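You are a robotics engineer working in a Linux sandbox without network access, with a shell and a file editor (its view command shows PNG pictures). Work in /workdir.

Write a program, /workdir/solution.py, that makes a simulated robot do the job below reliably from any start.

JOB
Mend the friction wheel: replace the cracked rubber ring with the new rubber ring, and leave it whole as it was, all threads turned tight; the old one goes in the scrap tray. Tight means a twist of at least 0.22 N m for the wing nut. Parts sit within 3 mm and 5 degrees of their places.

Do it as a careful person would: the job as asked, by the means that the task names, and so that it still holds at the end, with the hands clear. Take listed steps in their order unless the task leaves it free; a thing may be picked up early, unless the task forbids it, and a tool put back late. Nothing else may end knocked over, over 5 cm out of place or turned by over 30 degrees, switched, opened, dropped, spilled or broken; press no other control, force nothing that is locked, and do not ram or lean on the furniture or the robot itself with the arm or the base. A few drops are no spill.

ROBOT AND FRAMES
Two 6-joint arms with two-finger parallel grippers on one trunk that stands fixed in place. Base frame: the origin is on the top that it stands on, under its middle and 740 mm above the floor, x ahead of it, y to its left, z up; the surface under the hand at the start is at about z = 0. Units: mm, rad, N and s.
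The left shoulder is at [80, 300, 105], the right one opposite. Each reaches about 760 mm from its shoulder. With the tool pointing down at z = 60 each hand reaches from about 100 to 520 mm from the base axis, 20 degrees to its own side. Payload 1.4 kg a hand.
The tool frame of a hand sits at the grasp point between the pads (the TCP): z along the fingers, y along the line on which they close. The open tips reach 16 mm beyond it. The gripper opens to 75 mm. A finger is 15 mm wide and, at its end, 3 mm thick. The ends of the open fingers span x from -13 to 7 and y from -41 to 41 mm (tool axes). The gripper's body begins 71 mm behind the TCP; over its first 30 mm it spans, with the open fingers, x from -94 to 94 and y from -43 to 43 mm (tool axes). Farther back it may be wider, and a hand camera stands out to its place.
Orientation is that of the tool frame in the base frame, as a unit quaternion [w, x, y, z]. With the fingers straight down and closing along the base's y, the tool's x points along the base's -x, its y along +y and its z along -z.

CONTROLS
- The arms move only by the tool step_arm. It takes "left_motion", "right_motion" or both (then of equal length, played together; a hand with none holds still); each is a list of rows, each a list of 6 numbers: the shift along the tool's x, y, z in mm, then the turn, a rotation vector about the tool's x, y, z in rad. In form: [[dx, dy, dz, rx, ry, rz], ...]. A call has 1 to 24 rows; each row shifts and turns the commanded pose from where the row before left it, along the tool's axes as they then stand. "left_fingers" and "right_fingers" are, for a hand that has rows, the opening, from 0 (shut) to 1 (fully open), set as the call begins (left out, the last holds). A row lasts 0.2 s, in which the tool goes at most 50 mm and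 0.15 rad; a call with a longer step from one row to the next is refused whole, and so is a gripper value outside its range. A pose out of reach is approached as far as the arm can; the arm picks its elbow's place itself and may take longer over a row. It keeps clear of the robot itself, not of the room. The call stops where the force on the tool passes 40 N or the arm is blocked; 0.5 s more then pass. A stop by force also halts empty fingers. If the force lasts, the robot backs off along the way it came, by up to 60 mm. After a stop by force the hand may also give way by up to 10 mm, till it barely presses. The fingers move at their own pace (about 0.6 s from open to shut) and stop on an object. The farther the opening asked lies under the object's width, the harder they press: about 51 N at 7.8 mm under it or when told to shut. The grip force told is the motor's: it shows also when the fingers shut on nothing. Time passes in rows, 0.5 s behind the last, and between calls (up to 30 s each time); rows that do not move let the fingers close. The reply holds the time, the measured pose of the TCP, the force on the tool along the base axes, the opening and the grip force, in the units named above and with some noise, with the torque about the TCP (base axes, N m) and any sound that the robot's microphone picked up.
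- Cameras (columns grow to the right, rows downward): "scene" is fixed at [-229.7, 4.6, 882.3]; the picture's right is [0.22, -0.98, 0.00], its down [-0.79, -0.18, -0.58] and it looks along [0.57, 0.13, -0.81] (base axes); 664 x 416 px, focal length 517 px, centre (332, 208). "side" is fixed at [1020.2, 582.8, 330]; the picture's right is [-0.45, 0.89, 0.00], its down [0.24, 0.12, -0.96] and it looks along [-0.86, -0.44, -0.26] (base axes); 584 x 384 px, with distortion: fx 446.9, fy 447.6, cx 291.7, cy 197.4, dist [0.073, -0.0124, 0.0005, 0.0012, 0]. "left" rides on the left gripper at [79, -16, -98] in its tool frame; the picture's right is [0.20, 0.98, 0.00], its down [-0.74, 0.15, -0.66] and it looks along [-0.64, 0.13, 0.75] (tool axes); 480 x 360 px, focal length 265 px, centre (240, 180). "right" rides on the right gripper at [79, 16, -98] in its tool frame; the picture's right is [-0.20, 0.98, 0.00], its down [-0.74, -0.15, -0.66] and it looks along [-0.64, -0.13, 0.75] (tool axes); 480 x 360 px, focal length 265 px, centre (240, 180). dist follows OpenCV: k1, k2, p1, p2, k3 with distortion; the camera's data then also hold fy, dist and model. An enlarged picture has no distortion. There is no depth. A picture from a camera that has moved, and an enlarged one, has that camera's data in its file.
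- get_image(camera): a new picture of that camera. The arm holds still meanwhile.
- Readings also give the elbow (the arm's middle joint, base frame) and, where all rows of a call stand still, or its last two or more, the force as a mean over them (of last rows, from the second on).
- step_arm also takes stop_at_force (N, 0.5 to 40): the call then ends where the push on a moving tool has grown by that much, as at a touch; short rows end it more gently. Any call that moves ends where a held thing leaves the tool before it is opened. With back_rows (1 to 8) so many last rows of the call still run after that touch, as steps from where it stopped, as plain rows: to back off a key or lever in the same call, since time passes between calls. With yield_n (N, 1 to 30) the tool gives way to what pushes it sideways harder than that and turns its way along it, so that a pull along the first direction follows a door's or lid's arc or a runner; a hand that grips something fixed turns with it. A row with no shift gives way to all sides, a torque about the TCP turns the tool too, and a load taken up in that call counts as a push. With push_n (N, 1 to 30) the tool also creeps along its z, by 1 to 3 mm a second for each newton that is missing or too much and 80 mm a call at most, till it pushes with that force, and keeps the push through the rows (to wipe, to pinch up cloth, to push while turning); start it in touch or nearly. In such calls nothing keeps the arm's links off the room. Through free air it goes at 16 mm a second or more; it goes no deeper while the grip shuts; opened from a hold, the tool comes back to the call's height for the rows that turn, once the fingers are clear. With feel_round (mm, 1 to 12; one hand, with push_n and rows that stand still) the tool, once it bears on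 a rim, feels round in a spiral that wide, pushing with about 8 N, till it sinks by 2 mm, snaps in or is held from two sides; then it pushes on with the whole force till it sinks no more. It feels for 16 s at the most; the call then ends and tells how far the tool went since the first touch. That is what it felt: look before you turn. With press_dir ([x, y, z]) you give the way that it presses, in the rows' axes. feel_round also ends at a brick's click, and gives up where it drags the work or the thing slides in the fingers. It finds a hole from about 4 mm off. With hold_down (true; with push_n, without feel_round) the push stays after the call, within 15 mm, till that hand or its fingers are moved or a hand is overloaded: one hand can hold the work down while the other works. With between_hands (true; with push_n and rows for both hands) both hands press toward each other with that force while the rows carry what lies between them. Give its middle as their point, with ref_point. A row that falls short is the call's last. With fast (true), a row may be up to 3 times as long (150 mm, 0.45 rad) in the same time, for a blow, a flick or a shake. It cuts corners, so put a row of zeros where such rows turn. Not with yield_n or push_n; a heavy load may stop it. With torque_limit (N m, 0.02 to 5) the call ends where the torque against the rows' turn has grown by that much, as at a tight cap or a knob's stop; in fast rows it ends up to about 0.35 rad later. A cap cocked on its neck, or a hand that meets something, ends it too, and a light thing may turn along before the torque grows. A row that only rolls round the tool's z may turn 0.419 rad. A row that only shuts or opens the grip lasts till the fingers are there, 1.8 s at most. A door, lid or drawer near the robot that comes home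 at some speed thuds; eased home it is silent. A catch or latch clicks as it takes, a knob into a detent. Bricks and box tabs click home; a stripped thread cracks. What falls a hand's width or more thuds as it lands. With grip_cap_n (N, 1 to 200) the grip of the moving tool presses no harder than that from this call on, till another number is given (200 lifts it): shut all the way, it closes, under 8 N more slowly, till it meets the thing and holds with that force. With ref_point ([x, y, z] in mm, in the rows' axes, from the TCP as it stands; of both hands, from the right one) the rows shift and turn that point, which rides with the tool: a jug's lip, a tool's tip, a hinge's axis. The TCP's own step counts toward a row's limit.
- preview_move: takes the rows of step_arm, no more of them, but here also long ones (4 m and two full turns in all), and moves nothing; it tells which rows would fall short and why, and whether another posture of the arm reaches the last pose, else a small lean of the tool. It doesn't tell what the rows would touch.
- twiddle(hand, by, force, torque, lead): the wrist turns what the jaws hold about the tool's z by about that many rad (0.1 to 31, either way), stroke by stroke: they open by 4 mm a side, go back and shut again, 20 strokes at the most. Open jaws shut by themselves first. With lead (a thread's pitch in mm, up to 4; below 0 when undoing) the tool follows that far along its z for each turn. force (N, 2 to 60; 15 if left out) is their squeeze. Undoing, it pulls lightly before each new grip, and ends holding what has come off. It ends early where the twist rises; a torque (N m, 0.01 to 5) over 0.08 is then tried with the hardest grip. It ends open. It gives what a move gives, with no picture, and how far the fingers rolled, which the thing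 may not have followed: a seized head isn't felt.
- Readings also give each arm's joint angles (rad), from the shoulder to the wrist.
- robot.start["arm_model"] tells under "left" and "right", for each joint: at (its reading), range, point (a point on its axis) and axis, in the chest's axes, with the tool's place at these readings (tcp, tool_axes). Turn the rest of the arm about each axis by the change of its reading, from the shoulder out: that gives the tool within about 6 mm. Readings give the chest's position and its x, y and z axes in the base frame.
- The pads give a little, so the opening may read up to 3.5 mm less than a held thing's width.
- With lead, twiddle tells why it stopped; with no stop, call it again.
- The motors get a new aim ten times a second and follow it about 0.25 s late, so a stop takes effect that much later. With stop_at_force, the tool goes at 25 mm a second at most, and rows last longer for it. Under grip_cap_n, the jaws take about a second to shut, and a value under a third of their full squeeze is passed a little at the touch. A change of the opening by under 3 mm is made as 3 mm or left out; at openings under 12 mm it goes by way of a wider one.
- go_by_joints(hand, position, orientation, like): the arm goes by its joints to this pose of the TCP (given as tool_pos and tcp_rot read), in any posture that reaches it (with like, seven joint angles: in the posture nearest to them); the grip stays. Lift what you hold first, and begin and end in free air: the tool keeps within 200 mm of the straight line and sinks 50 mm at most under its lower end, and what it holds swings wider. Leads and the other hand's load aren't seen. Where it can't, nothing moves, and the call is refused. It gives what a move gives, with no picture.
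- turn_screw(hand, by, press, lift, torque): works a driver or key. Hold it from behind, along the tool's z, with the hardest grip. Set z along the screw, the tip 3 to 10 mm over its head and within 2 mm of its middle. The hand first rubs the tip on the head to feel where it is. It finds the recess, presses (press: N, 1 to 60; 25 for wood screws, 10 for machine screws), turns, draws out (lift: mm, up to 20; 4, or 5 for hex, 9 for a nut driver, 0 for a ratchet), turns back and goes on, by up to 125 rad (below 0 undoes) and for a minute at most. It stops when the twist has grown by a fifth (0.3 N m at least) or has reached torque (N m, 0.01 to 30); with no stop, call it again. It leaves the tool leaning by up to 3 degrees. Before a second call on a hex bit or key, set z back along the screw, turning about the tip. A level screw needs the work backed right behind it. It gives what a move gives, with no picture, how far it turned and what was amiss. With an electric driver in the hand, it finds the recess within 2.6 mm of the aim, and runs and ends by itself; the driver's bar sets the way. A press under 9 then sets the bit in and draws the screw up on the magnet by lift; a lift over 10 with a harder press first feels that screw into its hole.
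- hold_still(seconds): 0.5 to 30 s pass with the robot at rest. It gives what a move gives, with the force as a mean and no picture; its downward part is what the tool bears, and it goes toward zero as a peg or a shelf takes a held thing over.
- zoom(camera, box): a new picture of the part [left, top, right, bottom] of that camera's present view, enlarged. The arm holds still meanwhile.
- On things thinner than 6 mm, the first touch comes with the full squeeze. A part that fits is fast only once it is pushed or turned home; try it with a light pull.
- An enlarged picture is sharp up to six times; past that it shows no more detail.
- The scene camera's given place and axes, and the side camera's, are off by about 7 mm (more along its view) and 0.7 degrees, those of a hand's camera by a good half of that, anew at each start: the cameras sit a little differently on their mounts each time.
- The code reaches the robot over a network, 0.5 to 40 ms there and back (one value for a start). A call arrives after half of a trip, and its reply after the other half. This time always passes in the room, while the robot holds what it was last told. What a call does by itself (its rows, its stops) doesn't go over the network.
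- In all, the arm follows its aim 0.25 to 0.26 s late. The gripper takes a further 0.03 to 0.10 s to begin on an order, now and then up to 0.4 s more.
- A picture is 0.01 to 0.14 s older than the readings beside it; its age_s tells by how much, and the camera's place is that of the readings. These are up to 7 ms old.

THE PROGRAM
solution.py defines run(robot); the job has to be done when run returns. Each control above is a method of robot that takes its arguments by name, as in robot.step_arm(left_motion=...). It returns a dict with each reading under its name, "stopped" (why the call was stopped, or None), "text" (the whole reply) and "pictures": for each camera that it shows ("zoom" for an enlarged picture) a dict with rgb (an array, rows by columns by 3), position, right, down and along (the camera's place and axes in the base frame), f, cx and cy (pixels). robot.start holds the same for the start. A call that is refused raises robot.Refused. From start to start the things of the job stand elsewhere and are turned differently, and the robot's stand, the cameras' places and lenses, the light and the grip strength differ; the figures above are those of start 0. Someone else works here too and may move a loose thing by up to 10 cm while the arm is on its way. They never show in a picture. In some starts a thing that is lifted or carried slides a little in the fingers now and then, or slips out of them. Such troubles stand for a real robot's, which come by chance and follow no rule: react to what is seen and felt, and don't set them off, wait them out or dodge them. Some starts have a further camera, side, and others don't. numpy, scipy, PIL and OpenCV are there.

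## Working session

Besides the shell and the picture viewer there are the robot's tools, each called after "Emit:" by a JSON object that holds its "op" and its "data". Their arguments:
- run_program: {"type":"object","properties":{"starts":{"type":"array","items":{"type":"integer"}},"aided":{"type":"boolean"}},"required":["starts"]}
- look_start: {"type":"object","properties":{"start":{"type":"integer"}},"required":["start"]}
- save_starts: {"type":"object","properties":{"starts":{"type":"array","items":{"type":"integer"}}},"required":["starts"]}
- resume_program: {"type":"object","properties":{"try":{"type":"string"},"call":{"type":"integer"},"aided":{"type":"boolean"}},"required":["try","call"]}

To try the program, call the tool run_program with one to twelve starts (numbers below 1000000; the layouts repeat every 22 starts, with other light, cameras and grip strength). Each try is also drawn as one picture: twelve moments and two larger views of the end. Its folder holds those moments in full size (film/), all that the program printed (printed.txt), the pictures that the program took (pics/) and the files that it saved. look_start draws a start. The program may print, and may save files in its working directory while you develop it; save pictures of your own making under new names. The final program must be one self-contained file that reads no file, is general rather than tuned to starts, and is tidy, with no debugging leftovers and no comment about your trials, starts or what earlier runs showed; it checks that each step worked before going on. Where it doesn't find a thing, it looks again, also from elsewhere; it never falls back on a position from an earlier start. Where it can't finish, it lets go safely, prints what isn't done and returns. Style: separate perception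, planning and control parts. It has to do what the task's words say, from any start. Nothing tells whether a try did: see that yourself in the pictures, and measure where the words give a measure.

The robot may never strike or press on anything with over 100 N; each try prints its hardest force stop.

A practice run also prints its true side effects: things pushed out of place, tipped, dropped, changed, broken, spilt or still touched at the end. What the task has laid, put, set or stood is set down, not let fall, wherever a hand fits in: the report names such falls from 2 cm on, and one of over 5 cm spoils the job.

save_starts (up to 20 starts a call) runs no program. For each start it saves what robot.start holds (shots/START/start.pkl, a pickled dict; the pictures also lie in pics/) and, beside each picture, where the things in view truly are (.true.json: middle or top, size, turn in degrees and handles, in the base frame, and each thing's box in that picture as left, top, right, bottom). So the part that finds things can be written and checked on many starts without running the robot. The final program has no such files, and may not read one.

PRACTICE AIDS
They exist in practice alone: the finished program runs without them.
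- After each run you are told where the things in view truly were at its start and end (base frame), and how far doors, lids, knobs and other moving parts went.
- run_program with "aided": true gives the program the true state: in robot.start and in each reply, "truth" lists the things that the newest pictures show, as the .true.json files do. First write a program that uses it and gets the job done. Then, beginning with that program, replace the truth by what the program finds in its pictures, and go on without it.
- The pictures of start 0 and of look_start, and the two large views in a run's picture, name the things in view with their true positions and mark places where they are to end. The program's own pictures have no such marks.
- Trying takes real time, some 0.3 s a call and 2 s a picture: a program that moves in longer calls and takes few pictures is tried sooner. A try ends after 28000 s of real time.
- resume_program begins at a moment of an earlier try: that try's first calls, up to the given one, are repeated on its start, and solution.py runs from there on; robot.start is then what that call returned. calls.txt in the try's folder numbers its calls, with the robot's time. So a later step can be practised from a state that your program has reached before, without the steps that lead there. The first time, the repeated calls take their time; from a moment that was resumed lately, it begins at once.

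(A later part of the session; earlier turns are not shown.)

Emit:
{"op": "run_program", "data": {"starts": [24,27,29,34], "aided": true}}

```text
start 24: the program ran to its end; ended at 770 s after 443 calls; force stops 0; side effects: none; picture: runs/023_start24/film.png
truly, at the start (base frame, mm): new rubber ring middle [147.0, -128.0, 8.0], turned -113.0 degrees; clamp plate middle [297.0, 127.0, 56.0], turned -135.0 degrees; wing nut middle [265.0, 95.0, 59.0], turned -135.0 degrees; wing nut middle [340.0, 116.0, 59.0], turned -135.0 degrees; wing nut middle [285.0, 171.0, 59.0], turned -135.0 degrees; cracked rubber ring middle [297.0, 127.0, 38.0], turned -135.0 degrees; scrap top [492.0, 270.0, 4.0], turned -167.0 degrees; scrap tray middle [492.0, 270.0, 15.0], turned -167.0 degrees; leaflet middle [551.0, -69.0, 133.0], turned -135.0 degrees
truly, at the end (base frame, mm): new rubber ring middle [147.0, -128.0, 8.0], turned -113.0 degrees; clamp plate middle [297.0, 127.0, 56.0], turned -135.0 degrees; wing nut middle [278.0, 436.0, 10.0], turned -148.0 degrees; wing nut middle [168.0, 122.0, 10.0], turned -62.0 degrees; wing nut middle [352.0, 400.0, 10.0], turned -161.0 degrees; cracked rubber ring middle [297.0, 127.0, 38.0], turned -135.0 degrees; scrap top [492.0, 270.0, 4.0], turned -167.0 degrees; scrap tray middle [492.0, 270.0, 15.0], turned -167.0 degrees; leaflet middle [551.0, -69.0, 133.0], turned -135.0 degrees

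start 27: the program ran to its end; ended at 499 s after 275 calls; force stops 0; side effects: none; picture: runs/023_start27/film.png
truly, at the start (base frame, mm): new rubber ring middle [198.0, 40.0, 8.0], turned -148.0 degrees; clamp plate middle [403.0, 233.0, 56.0], turned -135.0 degrees; wing nut middle [371.0, 202.0, 59.0], turned -135.0 degrees; wing nut middle [447.0, 222.0, 59.0], turned -135.0 degrees; wing nut middle [391.0, 277.0, 59.0], turned -135.0 degrees; cracked rubber ring middle [403.0, 233.0, 38.0], turned -135.0 degrees; scrap top [561.0, 480.0, 4.0], turned -151.0 degrees; scrap tray middle [561.0, 480.0, 15.0], turned -151.0 degrees; leaflet middle [694.0, 121.0, 133.0], turned -126.0 degrees
truly, at the end (base frame, mm): new rubber ring middle [198.0, 40.0, 8.0], turned -148.0 degrees; clamp plate middle [403.0, 232.0, 56.0], turned -134.0 degrees; wing nut middle [354.0, 305.0, 10.0], turned -169.0 degrees; wing nut middle [447.0, 222.0, 59.0], turned -135.0 degrees; wing nut middle [246.0, 242.0, 10.0], turned -31.0 degrees; cracked rubber ring middle [403.0, 232.0, 38.0], turned -134.0 degrees; scrap top [561.0, 480.0, 4.0], turned -151.0 degrees; scrap tray middle [561.0, 480.0, 15.0], turned -151.0 degrees
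Stopped, as the fingers don't get at nut 2. Not done: take off nut 2; take off nut 3; take off the clamp plate; lay the cracked ring in the scrap tray; seat the new ring; put the clamp plate back; screw nut 1 back on; screw nut 2 back on; screw nut 3 back on; check that nut 1 is tight; check that nut 2 is tight; check that nut 3 is tight; check the mended wheel.

start 29: the program ran to its end; ended at 398 s after 202 calls; force stops 0; side effects: none; picture: runs/023_start29/film.png
truly, at the start (base frame, mm): new rubber ring middle [205.0, -6.0, 8.0], turned -135.0 degrees; clamp plate middle [403.0, 163.0, 56.0], turned -135.0 degrees; wing nut middle [371.0, 131.0, 59.0], turned -135.0 degrees; wing nut middle [447.0, 151.0, 59.0], turned -135.0 degrees; wing nut middle [391.0, 206.0, 59.0], turned -135.0 degrees; cracked rubber ring middle [403.0, 163.0, 38.0], turned -135.0 degrees; scrap top [531.0, 432.0, 4.0], turned -110.0 degrees; scrap tray middle [531.0, 432.0, 15.0], turned -110.0 degrees; leaflet middle [625.0, -74.0, 133.0], turned -133.0 degrees
truly, at the end (base frame, mm): new rubber ring middle [205.0, -6.0, 8.0], turned -135.0 degrees; clamp plate middle [403.0, 163.0, 56.0], turned -135.0 degrees; wing nut middle [373.0, 234.0, 10.0], turned -30.0 degrees; wing nut middle [447.0, 151.0, 59.0], turned -135.0 degrees; wing nut middle [279.0, 140.0, 10.0], turned 46.0 degrees; cracked rubber ring middle [403.0, 163.0, 38.0], turned -135.0 degrees; scrap top [531.0, 432.0, 4.0], turned -110.0 degrees; scrap tray middle [531.0, 432.0, 15.0], turned -110.0 degrees
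Stopped, as the fingers don't get at nut 2. Not done: take off nut 2; take off nut 3; take off the clamp plate; lay the cracked ring in the scrap tray; seat the new ring; put the clamp plate back; screw nut 1 back on; screw nut 2 back on; screw nut 3 back on; check that nut 1 is tight; check that nut 2 is tight; check that nut 3 is tight; check the mended wheel.

start 34: the program ran to its end; ended at 508 s after 292 calls; force stops 0; side effects: none; picture: runs/023_start34/film.png
truly, at the start (base frame, mm): new rubber ring middle [205.0, 28.0, 8.0], turned -14.0 degrees; clamp plate middle [403.0, 233.0, 56.0], turned -135.0 degrees; wing nut middle [371.0, 202.0, 59.0], turned -135.0 degrees; wing nut middle [447.0, 222.0, 59.0], turned -135.0 degrees; wing nut middle [391.0, 277.0, 59.0], turned -135.0 degrees; cracked rubber ring middle [403.0, 233.0, 38.0], turned -135.0 degrees; scrap top [595.0, 374.0, 4.0], turned -107.0 degrees; scrap tray middle [595.0, 374.0, 15.0], turned -107.0 degrees; leaflet middle [679.0, 77.0, 133.0], turned -132.0 degrees
truly, at the end (base frame, mm): new rubber ring middle [205.0, 28.0, 8.0], turned -14.0 degrees; clamp plate middle [403.0, 233.0, 56.0], turned -135.0 degrees; wing nut middle [321.0, 226.0, 13.0], turned 173.0 degrees; wing nut middle [447.0, 222.0, 59.0], turned -135.0 degrees; wing nut middle [268.0, 322.0, 10.0], turned -171.0 degrees; cracked rubber ring middle [403.0, 233.0, 38.0], turned -135.0 degrees; scrap top [595.0, 374.0, 4.0], turned -107.0 degrees; scrap tray middle [595.0, 374.0, 15.0], turned -107.0 degrees
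Stopped, as the fingers don't get at nut 2. Not done: take off nut 2; take off nut 3; take off the clamp plate; lay the cracked ring in the scrap tray; seat the new ring; put the clamp plate back; screw nut 1 back on; screw nut 2 back on; screw nut 3 back on; check that nut 1 is tight; check that nut 2 is tight; check that nut 3 is tight; check the mended wheel.
```

```bash
cd /workdir; for s in 24 27 29 34; do echo == $s; grep -v "  ~\|wings\| stud \|refit\|off at\|locate nut . None" runs/023_start$s/out.txt | sed -n '/take off nut 1/,$p' | sed 's/\[(\[.*//' | cut -c1-170 | head -34; done
```

```text
== 24
[30 43s] ===== take off nut 1 (ck 14)
[71 174s] DROP 0 [180.  70.   0.]
[72 175s] SLIP nut 1 [180.7  78.4  52.3] yaw 11 tilt 23.5 ([183, 103, 7], 5.0, 99)
[72 175s] MISSED the nut 1 slipped out of the fingers
[82 190s] search nut 1 0.84 0.85 [186.2  96.6  11. ] yaw -170 tilt 119.0 
[102 213s] stray 0.85 [ 0.3 -0.5] gap 0.7  o 48.0 F [-0.5 -0.4 10.8] T 0.0 p [183.5 109.2  16.7] h -23 ([183, 103, 7], 5.0, 99)
[105 217s] stray up  o 34.3 F [-0.1  0.8 -0.5] T -0.01 p [182.9 110.   87.2] h -23 ([183, 103, 77], 5.0, 98)
[115 228s] set down nut 1 gap 0.2  o 34.3 F [ 1.  -2.3  8.8] T 0.04 p [268.6 288.6  16.1] h -79 ([267, 282, 7], 2.0, 99)
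[120 235s] search nut 1 0.90 0.82 [268.1 275.3   8.2] yaw -175 tilt 99.0 
[139 259s] stray 0.91 [-1.4 -3.4] gap 1.9  o 48.0 F [-0.3  2.1  6. ] T -0.08 p [265.6 290.1  17.9] h 98 ([266, 282, 7], 3.0, 99)
[142 264s] stray up  o 34.6 F [-1.1 -0.8 -1.6] T -0.01 p [265.5 289.1  91.6] h 98 ([266, 282, 81], 4.0, 98)
[152 278s] set down nut 1 gap 1.2  o 34.5 F [-0.7  1.4  8. ] T -0.02 p [266.9 293.8  21.3] h -83 ([267, 285, 12], -164.0, 17)
[157 286s] search nut 1 0.48 0.83 [266.  290.6   0. ] yaw 15 tilt 0.0 
[178 307s] stray 0.81 [ 0.7 -0.7] gap 0.1  o 32.2 F [ 1.  -0.1 10.5] T 0.01 p [267.3 290.6  16.1] h 18 ([266, 289, 10], -165.0, 0)
[181 312s] stray up  o 15.3 F [ 0.2  0.  -0.6] T -0.03 p [268.7 290.8  86.1] h 18 ([268, 290, 80], -165.0, 1)
[191 322s] set down nut 1 gap 0.4  o 15.3 F [-0.2 -0.8  7. ] T 0.01 p [355.5 401.8  16.6] h -0 ([354, 400, 10], -161.0, 1)
[195 327s] locate nut 1 [352.9 399.6   2.2] yaw 18 tilt 0.0 ([352, 400, 10], -161.0, 0)
[195 327s] ===== take off nut 2 (ck 13)
[236 451s] DROP 1 [285.  210.1   0. ]
[237 452s] SLIP nut 2 [282.8 209.3  80.4] yaw 3 tilt 0.4 ([340, 116, 59], -135.0, 0)
[237 452s] MISSED the nut 2 slipped out of the fingers
[240 454s] search nut 2 0.78 0.84 [313.3 311.8  11. ] yaw 105 tilt 119.0 
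[263 480s] stray 0.84 [1.1 0.2] gap 0.4  o 47.6 F [1.  0.3 6.9] T 0.0 p [327.9 315.1  16.4] h 12 ([321, 313, 6], -74.0, 119)
[266 484s] stray up  o 34.8 F [ 0.  -0.5  0.2] T 0.01 p [328.8 317.8  87.6] h 11 ([322, 315, 77], -73.0, 116)
[276 496s] set down nut 2 gap -0.4  o 34.8 F [-1.9  1.5  9.8] T -0.06 p [284.7 322.9  15.6] h 102 ([285, 317, 7], 20.0, 117)
[281 504s] search nut 2 0.87 0.84 [284.7 309.5  11. ] yaw -165 tilt 119.0 
[301 528s] stray 0.85 [ 1.3 -1.6] gap 1.4  o 47.8 F [-0.9  5.8  7.4] T -0.14 p [282.8 326.2  17.4] h 99 ([283, 317, 6], 20.0, 119)
[304 533s] stray up  o 34.6 F [-0.7 -0.1 -1.6] T 0.0 p [281.2 323.8  88.1] h 99 ([284, 314, 79], 18.0, 109)
[313 546s] set down nut 2 gap 6.0  o 34.6 F [-0.3  0.7  5.8] T -0.03 p [281.2 325.8  24.6] h -82 ([282, 319, 13], -155.0, 35)
[318 554s] search nut 2 0.47 0.82 [278.  327.1   0. ] yaw 25 tilt 0.0 
[342 578s] stray 0.82 [1.4 0. ] gap 0.0  o 32.5 F [ 0.7 -0.1  9.4] T -0.01 p [279.8 327.6  16. ] h 18 ([278, 325, 10], -155.0, 0)
[345 582s] stray up  o 15.3 F [ 0.2  0.  -1. ] T -0.01 p [280.6 327.5  86. ] h 18 ([279, 327, 80], -155.0, 1)
[354 591s] set down nut 2 gap 0.8  o 15.3 F [1.8 1.2 6.3] T 0.0 p [280.9 437.2  16.9] h -0 ([278, 436, 11], -148.0, 2)
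[358 597s] locate nut 2 [278.5 435.6   2.3] yaw 30 tilt 0.0 ([278, 436, 10], -148.0, 0)
== 27
[30 41s] ===== take off nut 1 (ck 14)
[70 164s] DROP 0 [275. 260.   0.]
[71 166s] SLIP nut 1 [267.9 251.4  53.8] yaw -46 tilt 34.7 ([252, 243, 7], 131.0, 99)
[71 166s] MISSED the nut 1 slipped out of the fingers
[81 180s] search nut 1 0.95 0.91 [256.8 252.3   8.2] yaw -45 tilt 99.0 
[101 207s] stray 0.91 [4.3 1.3] gap 0.6  o 47.6 F [-5.7 -1.1  6. ] T -0.14 p [248.4 240.8  16.6] h -118 ([252, 243, 7], 131.0, 99)
[104 211s] stray up  o 34.2 F [-0.1 -0.8  0.2] T 0.01 p [251.1 241.2  94.3] h -118 ([254, 242, 85], 132.0, 99)
[115 226s] set down nut 1 gap -1.0  o 34.2 F [-2.3 -1.8  7.1] T 0.0 p [244.1 239.9  18.9] h 63 ([249, 244, 12], -31.0, 18)
[119 234s] locate nut 1 [245.7 243.    0. ] yaw 147 tilt 0.0 ([246, 242, 10], -31.0, 0)
[119 234s] ===== take off nut 2 (ck 13)
[158 344s] DROP 1 [358.4 306.5   0. ]
[159 345s] SLIP nut 2 [355.2 304.9  81.1] yaw 27 tilt 1.4 ([354, 305, 10], -169.0, 0)
[159 345s] MISSED the nut 2 slipped out of the fingers
[162 347s] search nut 2 0.45 0.85 [353.1 304.2   0. ] yaw 10 tilt 0.0 
[169 361s] stray 0.32 [-0. -0.] gap 43.6  o 47.8 F [-0.6  0.1  5.2] T 0.0 p [352.9 304.2  59.6] h 99 ([354, 305, 10], -169.0, 0)
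[176 373s] stray 0.81 [1.4 0.7] gap 48.2  o 31.9 F [0.7 0.3 6. ] T -0.01 p [355.2 304.6  64.2] h 9 ([354, 305, 10], -169.0, 0)
[184 383s] stray 0.83 [1.4 0.7] gap 45.1  o 31.9 F [ 0.1 -0.2  6.3] T -0.04 p [354.  304.4  62.1] h 9 ([354, 305, 10], -169.0, 0)
[208 408s] stray 0.28 [-0.  0.] gap -inf  o 47.8 F [-2.5  6.7 14.5] T 0.19 p [354.8 311.7  21.6] h 100 ([354, 305, 10], -169.0, 0)
[208 408s] MISSED the fingers don't get at nut 2
[212 414s] search nut 2 0.47 0.83 [352.9 304.2   0. ] yaw 10 tilt 0.0 
[223 433s] stray 0.32 [-0. -0.] gap 42.4  o 47.6 F [-0.3  0.9  4.8] T 0.03 p [353.7 303.9  58.4] h 99 ([354, 305, 10], -169.0, 0)
[231 446s] stray 0.81 [1.4 0. ] gap 48.3  o 31.9 F [ 1.8 -0.1  6.3] T 0.0 p [355.4 304.6  64.3] h 9 ([354, 305, 10], -169.0, 0)
[243 459s] stray 0.84 [2.1 0.7] gap 44.9  o 31.9 F [-1.  -1.1  8.4] T -0.04 p [353.7 304.9  61.9] h 9 ([354, 305, 10], -169.0, 0)
[268 485s] stray 0.31 [-0.  0.] gap -inf  o 47.8 F [-1.7  6.6 11.2] T 0.13 p [355.  311.4  19.3] h 100 ([354, 305, 10], -169.0, 0)
[268 485s] MISSED the fingers don't get at nut 2
[268 485s] FAILED the fingers don't get at nut 2
[275 499s] real 760.04900431633
== 29
[30 43s] ===== take off nut 1 (ck 14)
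[69 155s] DROP 0 [275. 145.   0.]
[70 156s] SLIP nut 1 [265.9 138.8  54.2] yaw -48 tilt 34.3 ([279, 140, 10], 46.0, 0)
[70 156s] MISSED the nut 1 slipped out of the fingers
[73 160s] locate nut 1 [278.6 144.2   3. ] yaw 48 tilt 0.0 ([279, 140, 10], 46.0, 0)
[73 160s] ===== take off nut 2 (ck 13)
[116 281s] DROP 1 [359.7 236.9   0. ]
[117 282s] SLIP nut 2 [358.7 235.5  79.1] yaw -86 tilt 0.5 ([373, 234, 10], -30.0, 0)
[117 282s] MISSED the nut 2 slipped out of the fingers
[120 285s] search nut 2 0.32 0.76 [372.1 239.9   0. ] yaw 150 tilt 0.0 
[127 297s] stray 0.86 [ 1.4 -0.7] gap 47.1  o 32.5 F [-2.1  1.8  7.3] T -0.07 p [372.9 240.1  63.7] h -19 ([373, 234, 10], -30.0, 0)
[137 309s] stray 0.80 [ 2.1 -2.1] gap 47.4  o 32.5 F [-1.3 -0.7  7. ] T -0.03 p [374.4 238.5  64.5] h -19 ([373, 234, 10], -30.0, 0)
[147 320s] stray 0.81 [ 2.1 -1.4] gap 49.1  o 32.5 F [1.5 0.3 5.3] T 0.04 p [374.8 238.1  65.1] h -19 ([373, 234, 10], -30.0, 0)
[155 332s] stray 0.08 [-0.  0.] gap 47.8  o 47.5 F [0.2 0.6 5.5] T -0.01 p [372.4 240.3  63.8] h 71 ([373, 234, 10], -30.0, 0)
[155 332s] MISSED the fingers don't get at nut 2
[159 337s] search nut 2 0.26 0.74 [372.2 238.3   0. ] yaw 150 tilt 0.0 
[169 351s] stray 0.85 [1.4 1.4] gap 47.2  o 32.2 F [-1.5  1.7  8.1] T -0.05 p [372.4 239.9  63.7] h -19 ([373, 234, 10], -30.0, 0)
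[178 363s] stray 0.80 [2.1 0. ] gap 47.2  o 32.2 F [-0.4  0.3  7. ] T -0.03 p [374.1 238.6  64.3] h -19 ([373, 234, 10], -30.0, 0)
[188 374s] stray 0.79 [1.4 0. ] gap 49.0  o 32.2 F [ 1.5 -0.4  6.9] T 0.0 p [373.7 238.8  65. ] h -19 ([373, 234, 10], -30.0, 0)
[195 386s] stray 0.10 [-0.  0.] gap 47.5  o 48.0 F [0.1 0.8 6.3] T 0.01 p [372.5 238.   63.5] h 71 ([373, 234, 10], -30.0, 0)
[195 386s] MISSED the fingers don't get at nut 2
[195 386s] FAILED the fingers don't get at nut 2
[202 398s] real 612.0132851600647
== 34
[30 41s] ===== take off nut 1 (ck 14)
[70 154s] DROP 0 [290. 300.   0.]
[71 155s] SLIP nut 1 [284.  296.3  54.2] yaw -63 tilt 30.8 ([254, 296, 7], 88.0, 99)
[71 155s] MISSED the nut 1 slipped out of the fingers
[81 170s] search nut 1 0.93 0.91 [260.6 296.2  11. ] yaw -95 tilt 119.0 
[101 192s] stray 0.88 [ 1.7 -0.3] gap -1.2  o 47.5 F [ 1.1 -0.4  8.6] T 0.03 p [248.7 296.9  14.8] h -4 ([254, 296, 7], 88.0, 99)
[104 196s] stray up  o 34.2 F [ 0.2 -0.4 -1.9] T 0.04 p [248.  297.5  90.6] h -4 ([254, 297, 82], 88.0, 99)
[114 207s] set down nut 1 gap -1.3  o 34.2 F [ 0.4 -0.3  9.8] T 0.01 p [266.9 323.   14.7] h -79 ([269, 318, 7], 21.0, 99)
[125 224s] search nut 1 0.93 0.88 [270.6 308.1   8.2] yaw -160 tilt 99.0 
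[145 250s] stray 0.89 [-0.  -2.6] gap 0.2  o 47.7 F [-2.5  2.5  7. ] T -0.07 p [264.4 323.1  16.3] h 104 ([269, 318, 7], 21.0, 99)
[148 254s] stray up  o 34.4 F [ 0.  -0.2 -0.4] T -0.02 p [265.1 320.6  91.3] h 105 ([269, 316, 82], 21.0, 98)
[158 268s] set down nut 1 gap 1.1  o 34.4 F [-1.8  2.9  9.1] T -0.04 p [265.4 325.1  19.9] h -77 ([269, 319, 12], -172.0, 17)
[162 276s] locate nut 1 [265.9 322.6   0.9] yaw 9 tilt 0.0 ([268, 322, 10], -171.0, 0)
[162 276s] ===== take off nut 2 (ck 13)
[202 384s] DROP 1 [319.1 227.2   0. ]
[203 385s] SLIP nut 2 [318.5 227.6  81.2] yaw 10 tilt 0.9 ([321, 226, 13], 174.0, 44)
[203 385s] MISSED the nut 2 slipped out of the fingers
[206 387s] search nut 2 0.71 0.71 [321.1 226.9   0. ] yaw 175 tilt 0.0 
[216 401s] stray 0.68 [2.8 0. ] gap 41.7  o 32.1 F [-1.1  0.6  9.7] T -0.01 p [323.3 226.5  58.7] h 10 ([321, 226, 13], 174.0, 44)
[224 411s] stray 0.73 [1.4 1.4] gap 44.7  o 32.1 F [ 0.7 -0.6  2.6] T -0.01 p [322.2 228.2  60.7] h 10 ([321, 226, 13], 174.0, 44)
[234 424s] stray 0.59 [0. 0.] gap 38.5  o 32.1 F [-3.6  0.3  9.3] T 0.09 p [320.1 227.   55.1] h 11 ([321, 226, 13], 174.0, 43)
[244 438s] stray 0.62 [1.4 0.7] gap 46.8  o 48.1 F [-0.4  0.4  8.9] T 0.03 p [324.1 227.5  62.8] h 100 ([321, 226, 13], 174.0, 43)
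[244 438s] MISSED the fingers don't get at nut 2
[248 444s] search nut 2 0.69 0.72 [321.  226.2   0. ] yaw 175 tilt 0.0 
[259 459s] stray 0.68 [2.8 1.4] gap 41.6  o 32.5 F [-2.4 -0.2  9.8] T 0.04 p [323.5 227.8  58.7] h 10 ([321, 226, 13], 174.0, 42)
[267 470s] stray 0.73 [1.4 2.1] gap 44.7  o 32.5 F [0.1 0.5 5.9] T 0.05 p [322.9 228.7  60.7] h 11 ([321, 226, 13], 174.0, 42)
[277 482s] stray 0.59 [0. 0.] gap 38.4  o 32.3 F [-3.1 -0.3  8.6] T 0.09 p [319.6 226.   55. ] h 11 ([321, 226, 13], 174.0, 41)
[285 495s] stray 0.64 [1.4 0.7] gap 46.7  o 48.3 F [-0.4  2.2 10.2] T 0.06 p [323.1 226.9  62.7] h 101 ([321, 226, 13], 174.0, 40)
[285 495s] MISSED the fingers don't get at nut 2
[285 495s] FAILED the fingers don't get at nut 2
[292 508s] real 772.1921663284302
```

```bash
cd /workdir; ls; ls src dev; wc -l src/*; cat dev/b.py; cat dev/tail.py; cat dev/dbg.py
```

```text
__pycache__
dev
pics
runs
shots
solution.py
solution_020_final.py
src
src_018
src_020
start0
dev:
a.png
b.png
b.py
ba.py
build.sh
cams.py
ck_bare.pkl
col.py
dbg.py
dead.py
e1.py
e2.py
e3.py
e4.py
e5.py
e6.py
ed.py
err.py
fba.py
fing.py
g1.py
g2.py
head.py
hull.py
kin.py
lay.py
lg.py
lib.py
load.py
m0.png
m1.png
m2.png
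m3.png
mods.py
mont.py
mt.py
play.py
poses.pkl
reach.py
rec.py
resp.py
t1.py
t3.py
t_a.py
t_d0.py
t_d1.py
t_d2.py
t_d3.py
t_find.py
t_fine.py
t_fine2.py
t_held.py
t_lag.py
t_map.py
t_nut.py
t_plan.py
t_r.py
t_s.py
t_spot.py
tail.py
v1.py
vis0.py
wing.py
x.sh
x10.py
x11.py
x7.py
x8.py
x9.py
xd.py
xh.py
xn.py
xp.py

src:
p0.py
p1.py
p2.py
p3.py
p4.py
  129 src/p0.py
  539 src/p1.py
  316 src/p2.py
  388 src/p3.py
  505 src/p4.py
 1877 total
#!/usr/bin/env python3
# b.py [ck=path] [stop=prefix] [patch=file] | final
import sys,zlib,base64,py_compile
a=dict(x.split('=',1) if '=' in x else (x,'') for x in sys.argv[1:])
R=lambda f:open('/workdir/'+f).read()
parts=[R(f'src/p{k}.py') for k in range(5)]
if 'final' in a:
    import re
    s='\n'.join(parts)
    s=''.join(l for l in s.splitlines(True) if not l.rstrip().endswith('# dev'))
    s=re.sub(r'\n{4,}','\n\n\n',s)
else:
    s=parts[0]+R('dev/dbg.py')+''.join(parts[1:])+R('dev/tail.py')
    if 'ck' in a: s+='DEBUG.CK=%r\n'%base64.b64encode(zlib.compress(open(a['ck'],'rb').read())).decode()
    if 'stop' in a: s+='DEBUG.stop=%r\n'%a['stop']
    if 'patch' in a: s+=R(a['patch'])
open('/workdir/solution.py','w').write(s);py_compile.compile('/workdir/solution.py',doraise=True)

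_run=run
def run(robot):
    t=_tm.time();DEBUG.log.append(('start',{},robot.start))
    if DEBUG.CK:
        import base64,zlib
        ck=DEBUG.CK=_pk.loads(zlib.decompress(base64.b64decode(DEBUG.CK)))
        def init(job,robot):
            job.link=Link(robot);job.link.call('hold_still',seconds=0.5);job.__dict__.update(ck['rest'])
            job.table=Table.__new__(Table);job.table.__dict__.update(ck['table'])
            for k in('arm','helper'):
                a=Arm.__new__(Arm);kin=Kinematics.__new__(Kinematics);kin.__dict__.update(ck[k].pop('kin'));a.__dict__.update(ck[k]);a.kinematics=kin;a.link=job.link;setattr(job,k,a)
            job.first_scene=job.scene();job.threaded={k:Wrench(job.arm,k,*v) for k,v in ck.get('threaded',{}).items()}
        Job.__init__=init
    try: _run(robot)
    except SystemExit: pass
    except Exception: DEBUG.p('CRASH',_tb.format_exc())
    finally: DEBUG.p('real',_tm.time()-t);DEBUG.save()
import pickle as _pk, time as _tm, traceback as _tb
np.set_printoptions(precision=1,suppress=True,linewidth=200)
class DEBUG:
    log=[];notes=[];fit=None;out=None;link=None;plan=None;CK=None;stop=None;only=None
    NAMES={'plate':'clamp plate','wheel':'clamp plate','old ring':'cracked rubber ring','new ring':'new rubber ring','tray':'scrap tray'}
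    @staticmethod
    def p(*a):
        if DEBUG.out is None: DEBUG.out=open('out.txt','w')
        t=DEBUG.link.readings['t'] if DEBUG.link else 0
        print(f'[{len(DEBUG.log)-1} {t:.0f}s]',*a,file=DEBUG.out,flush=True)
    @staticmethod
    def things(name):
        for _,_,r in DEBUG.log[::-1]:
            if r.get('truth'): return [([int(v) for v in t['centre']],t['yaw'],t['tilt']) for t in r['truth'] if t['name']==name]
        return []
    @staticmethod
    def truth(name): return DEBUG.things(DEBUG.NAMES[name])
    @staticmethod
    def nut(arm):
        n=DEBUG.things('wing nut')
        return min(n,key=lambda t:np.linalg.norm(np.array(t[0])-arm.position)) if n else None
    @staticmethod
    def desc(T): return None if T is None else f'{T[:3,3]} yaw %.0f tilt %.1f'%tuple(np.degrees([yaw_of(T),tilt_of(T)]))
    @staticmethod
    def state(arm,tag,ref=np.zeros(3),name='nut',quiet=False):
        DEBUG.p(('  ~' if quiet else '')+tag,'STOP' if arm.link.readings['stopped'] else '','o',arm.opening,'F',arm.force,'T',arm.twist,'p',arm.position-ref,'h %.0f'%np.degrees(wrap(heading_of(arm.pose)-arm.azimuth(arm.position))),DEBUG.nut(arm) if name.startswith('nut') else DEBUG.truth(name))
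    @staticmethod
    def extra():
        return [l for l in DEBUG.link.readings['text'].split('\n') if not (l.split(':')[0].startswith(('left_','right_','chest')) or l.startswith(('t:','head pan')) or 'joints allow' in l)]
    @staticmethod
    def save():
        _pk.dump(DEBUG.log,open('log.pkl','wb'));_pk.dump(DEBUG.notes,open('notes.pkl','wb'))
    @staticmethod
    def dump(job):
        arm=lambda a:{k:v for k,v in a.__dict__.items() if k not in('link','kinematics')}|{'kin':dict(a.kinematics.__dict__)}
        return dict(arm=arm(job.arm),helper=arm(job.helper),table=dict(job.table.__dict__),rest={k:v for k,v in job.__dict__.items() if k not in('arm','helper','table','link','first_scene','threaded')},threaded={k:(w.stud,w.height) for k,w in job.threaded.items()})
    @staticmethod
    def begin(job,steps):
        DEBUG.link=job.link
        if DEBUG.CK: steps=[s for s in job.steps()][-DEBUG.CK['left']:]
        return steps
    @staticmethod
    def step(job,steps):
        DEBUG.p('=====',steps[0][0],'(ck %d)'%len(steps))
        _pk.dump(DEBUG.dump(job)|{'left':len(steps)},open('ck_%d.pkl'%len(steps),'wb'))
        if DEBUG.stop and steps[0][0].startswith(DEBUG.stop): raise SystemExit
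```

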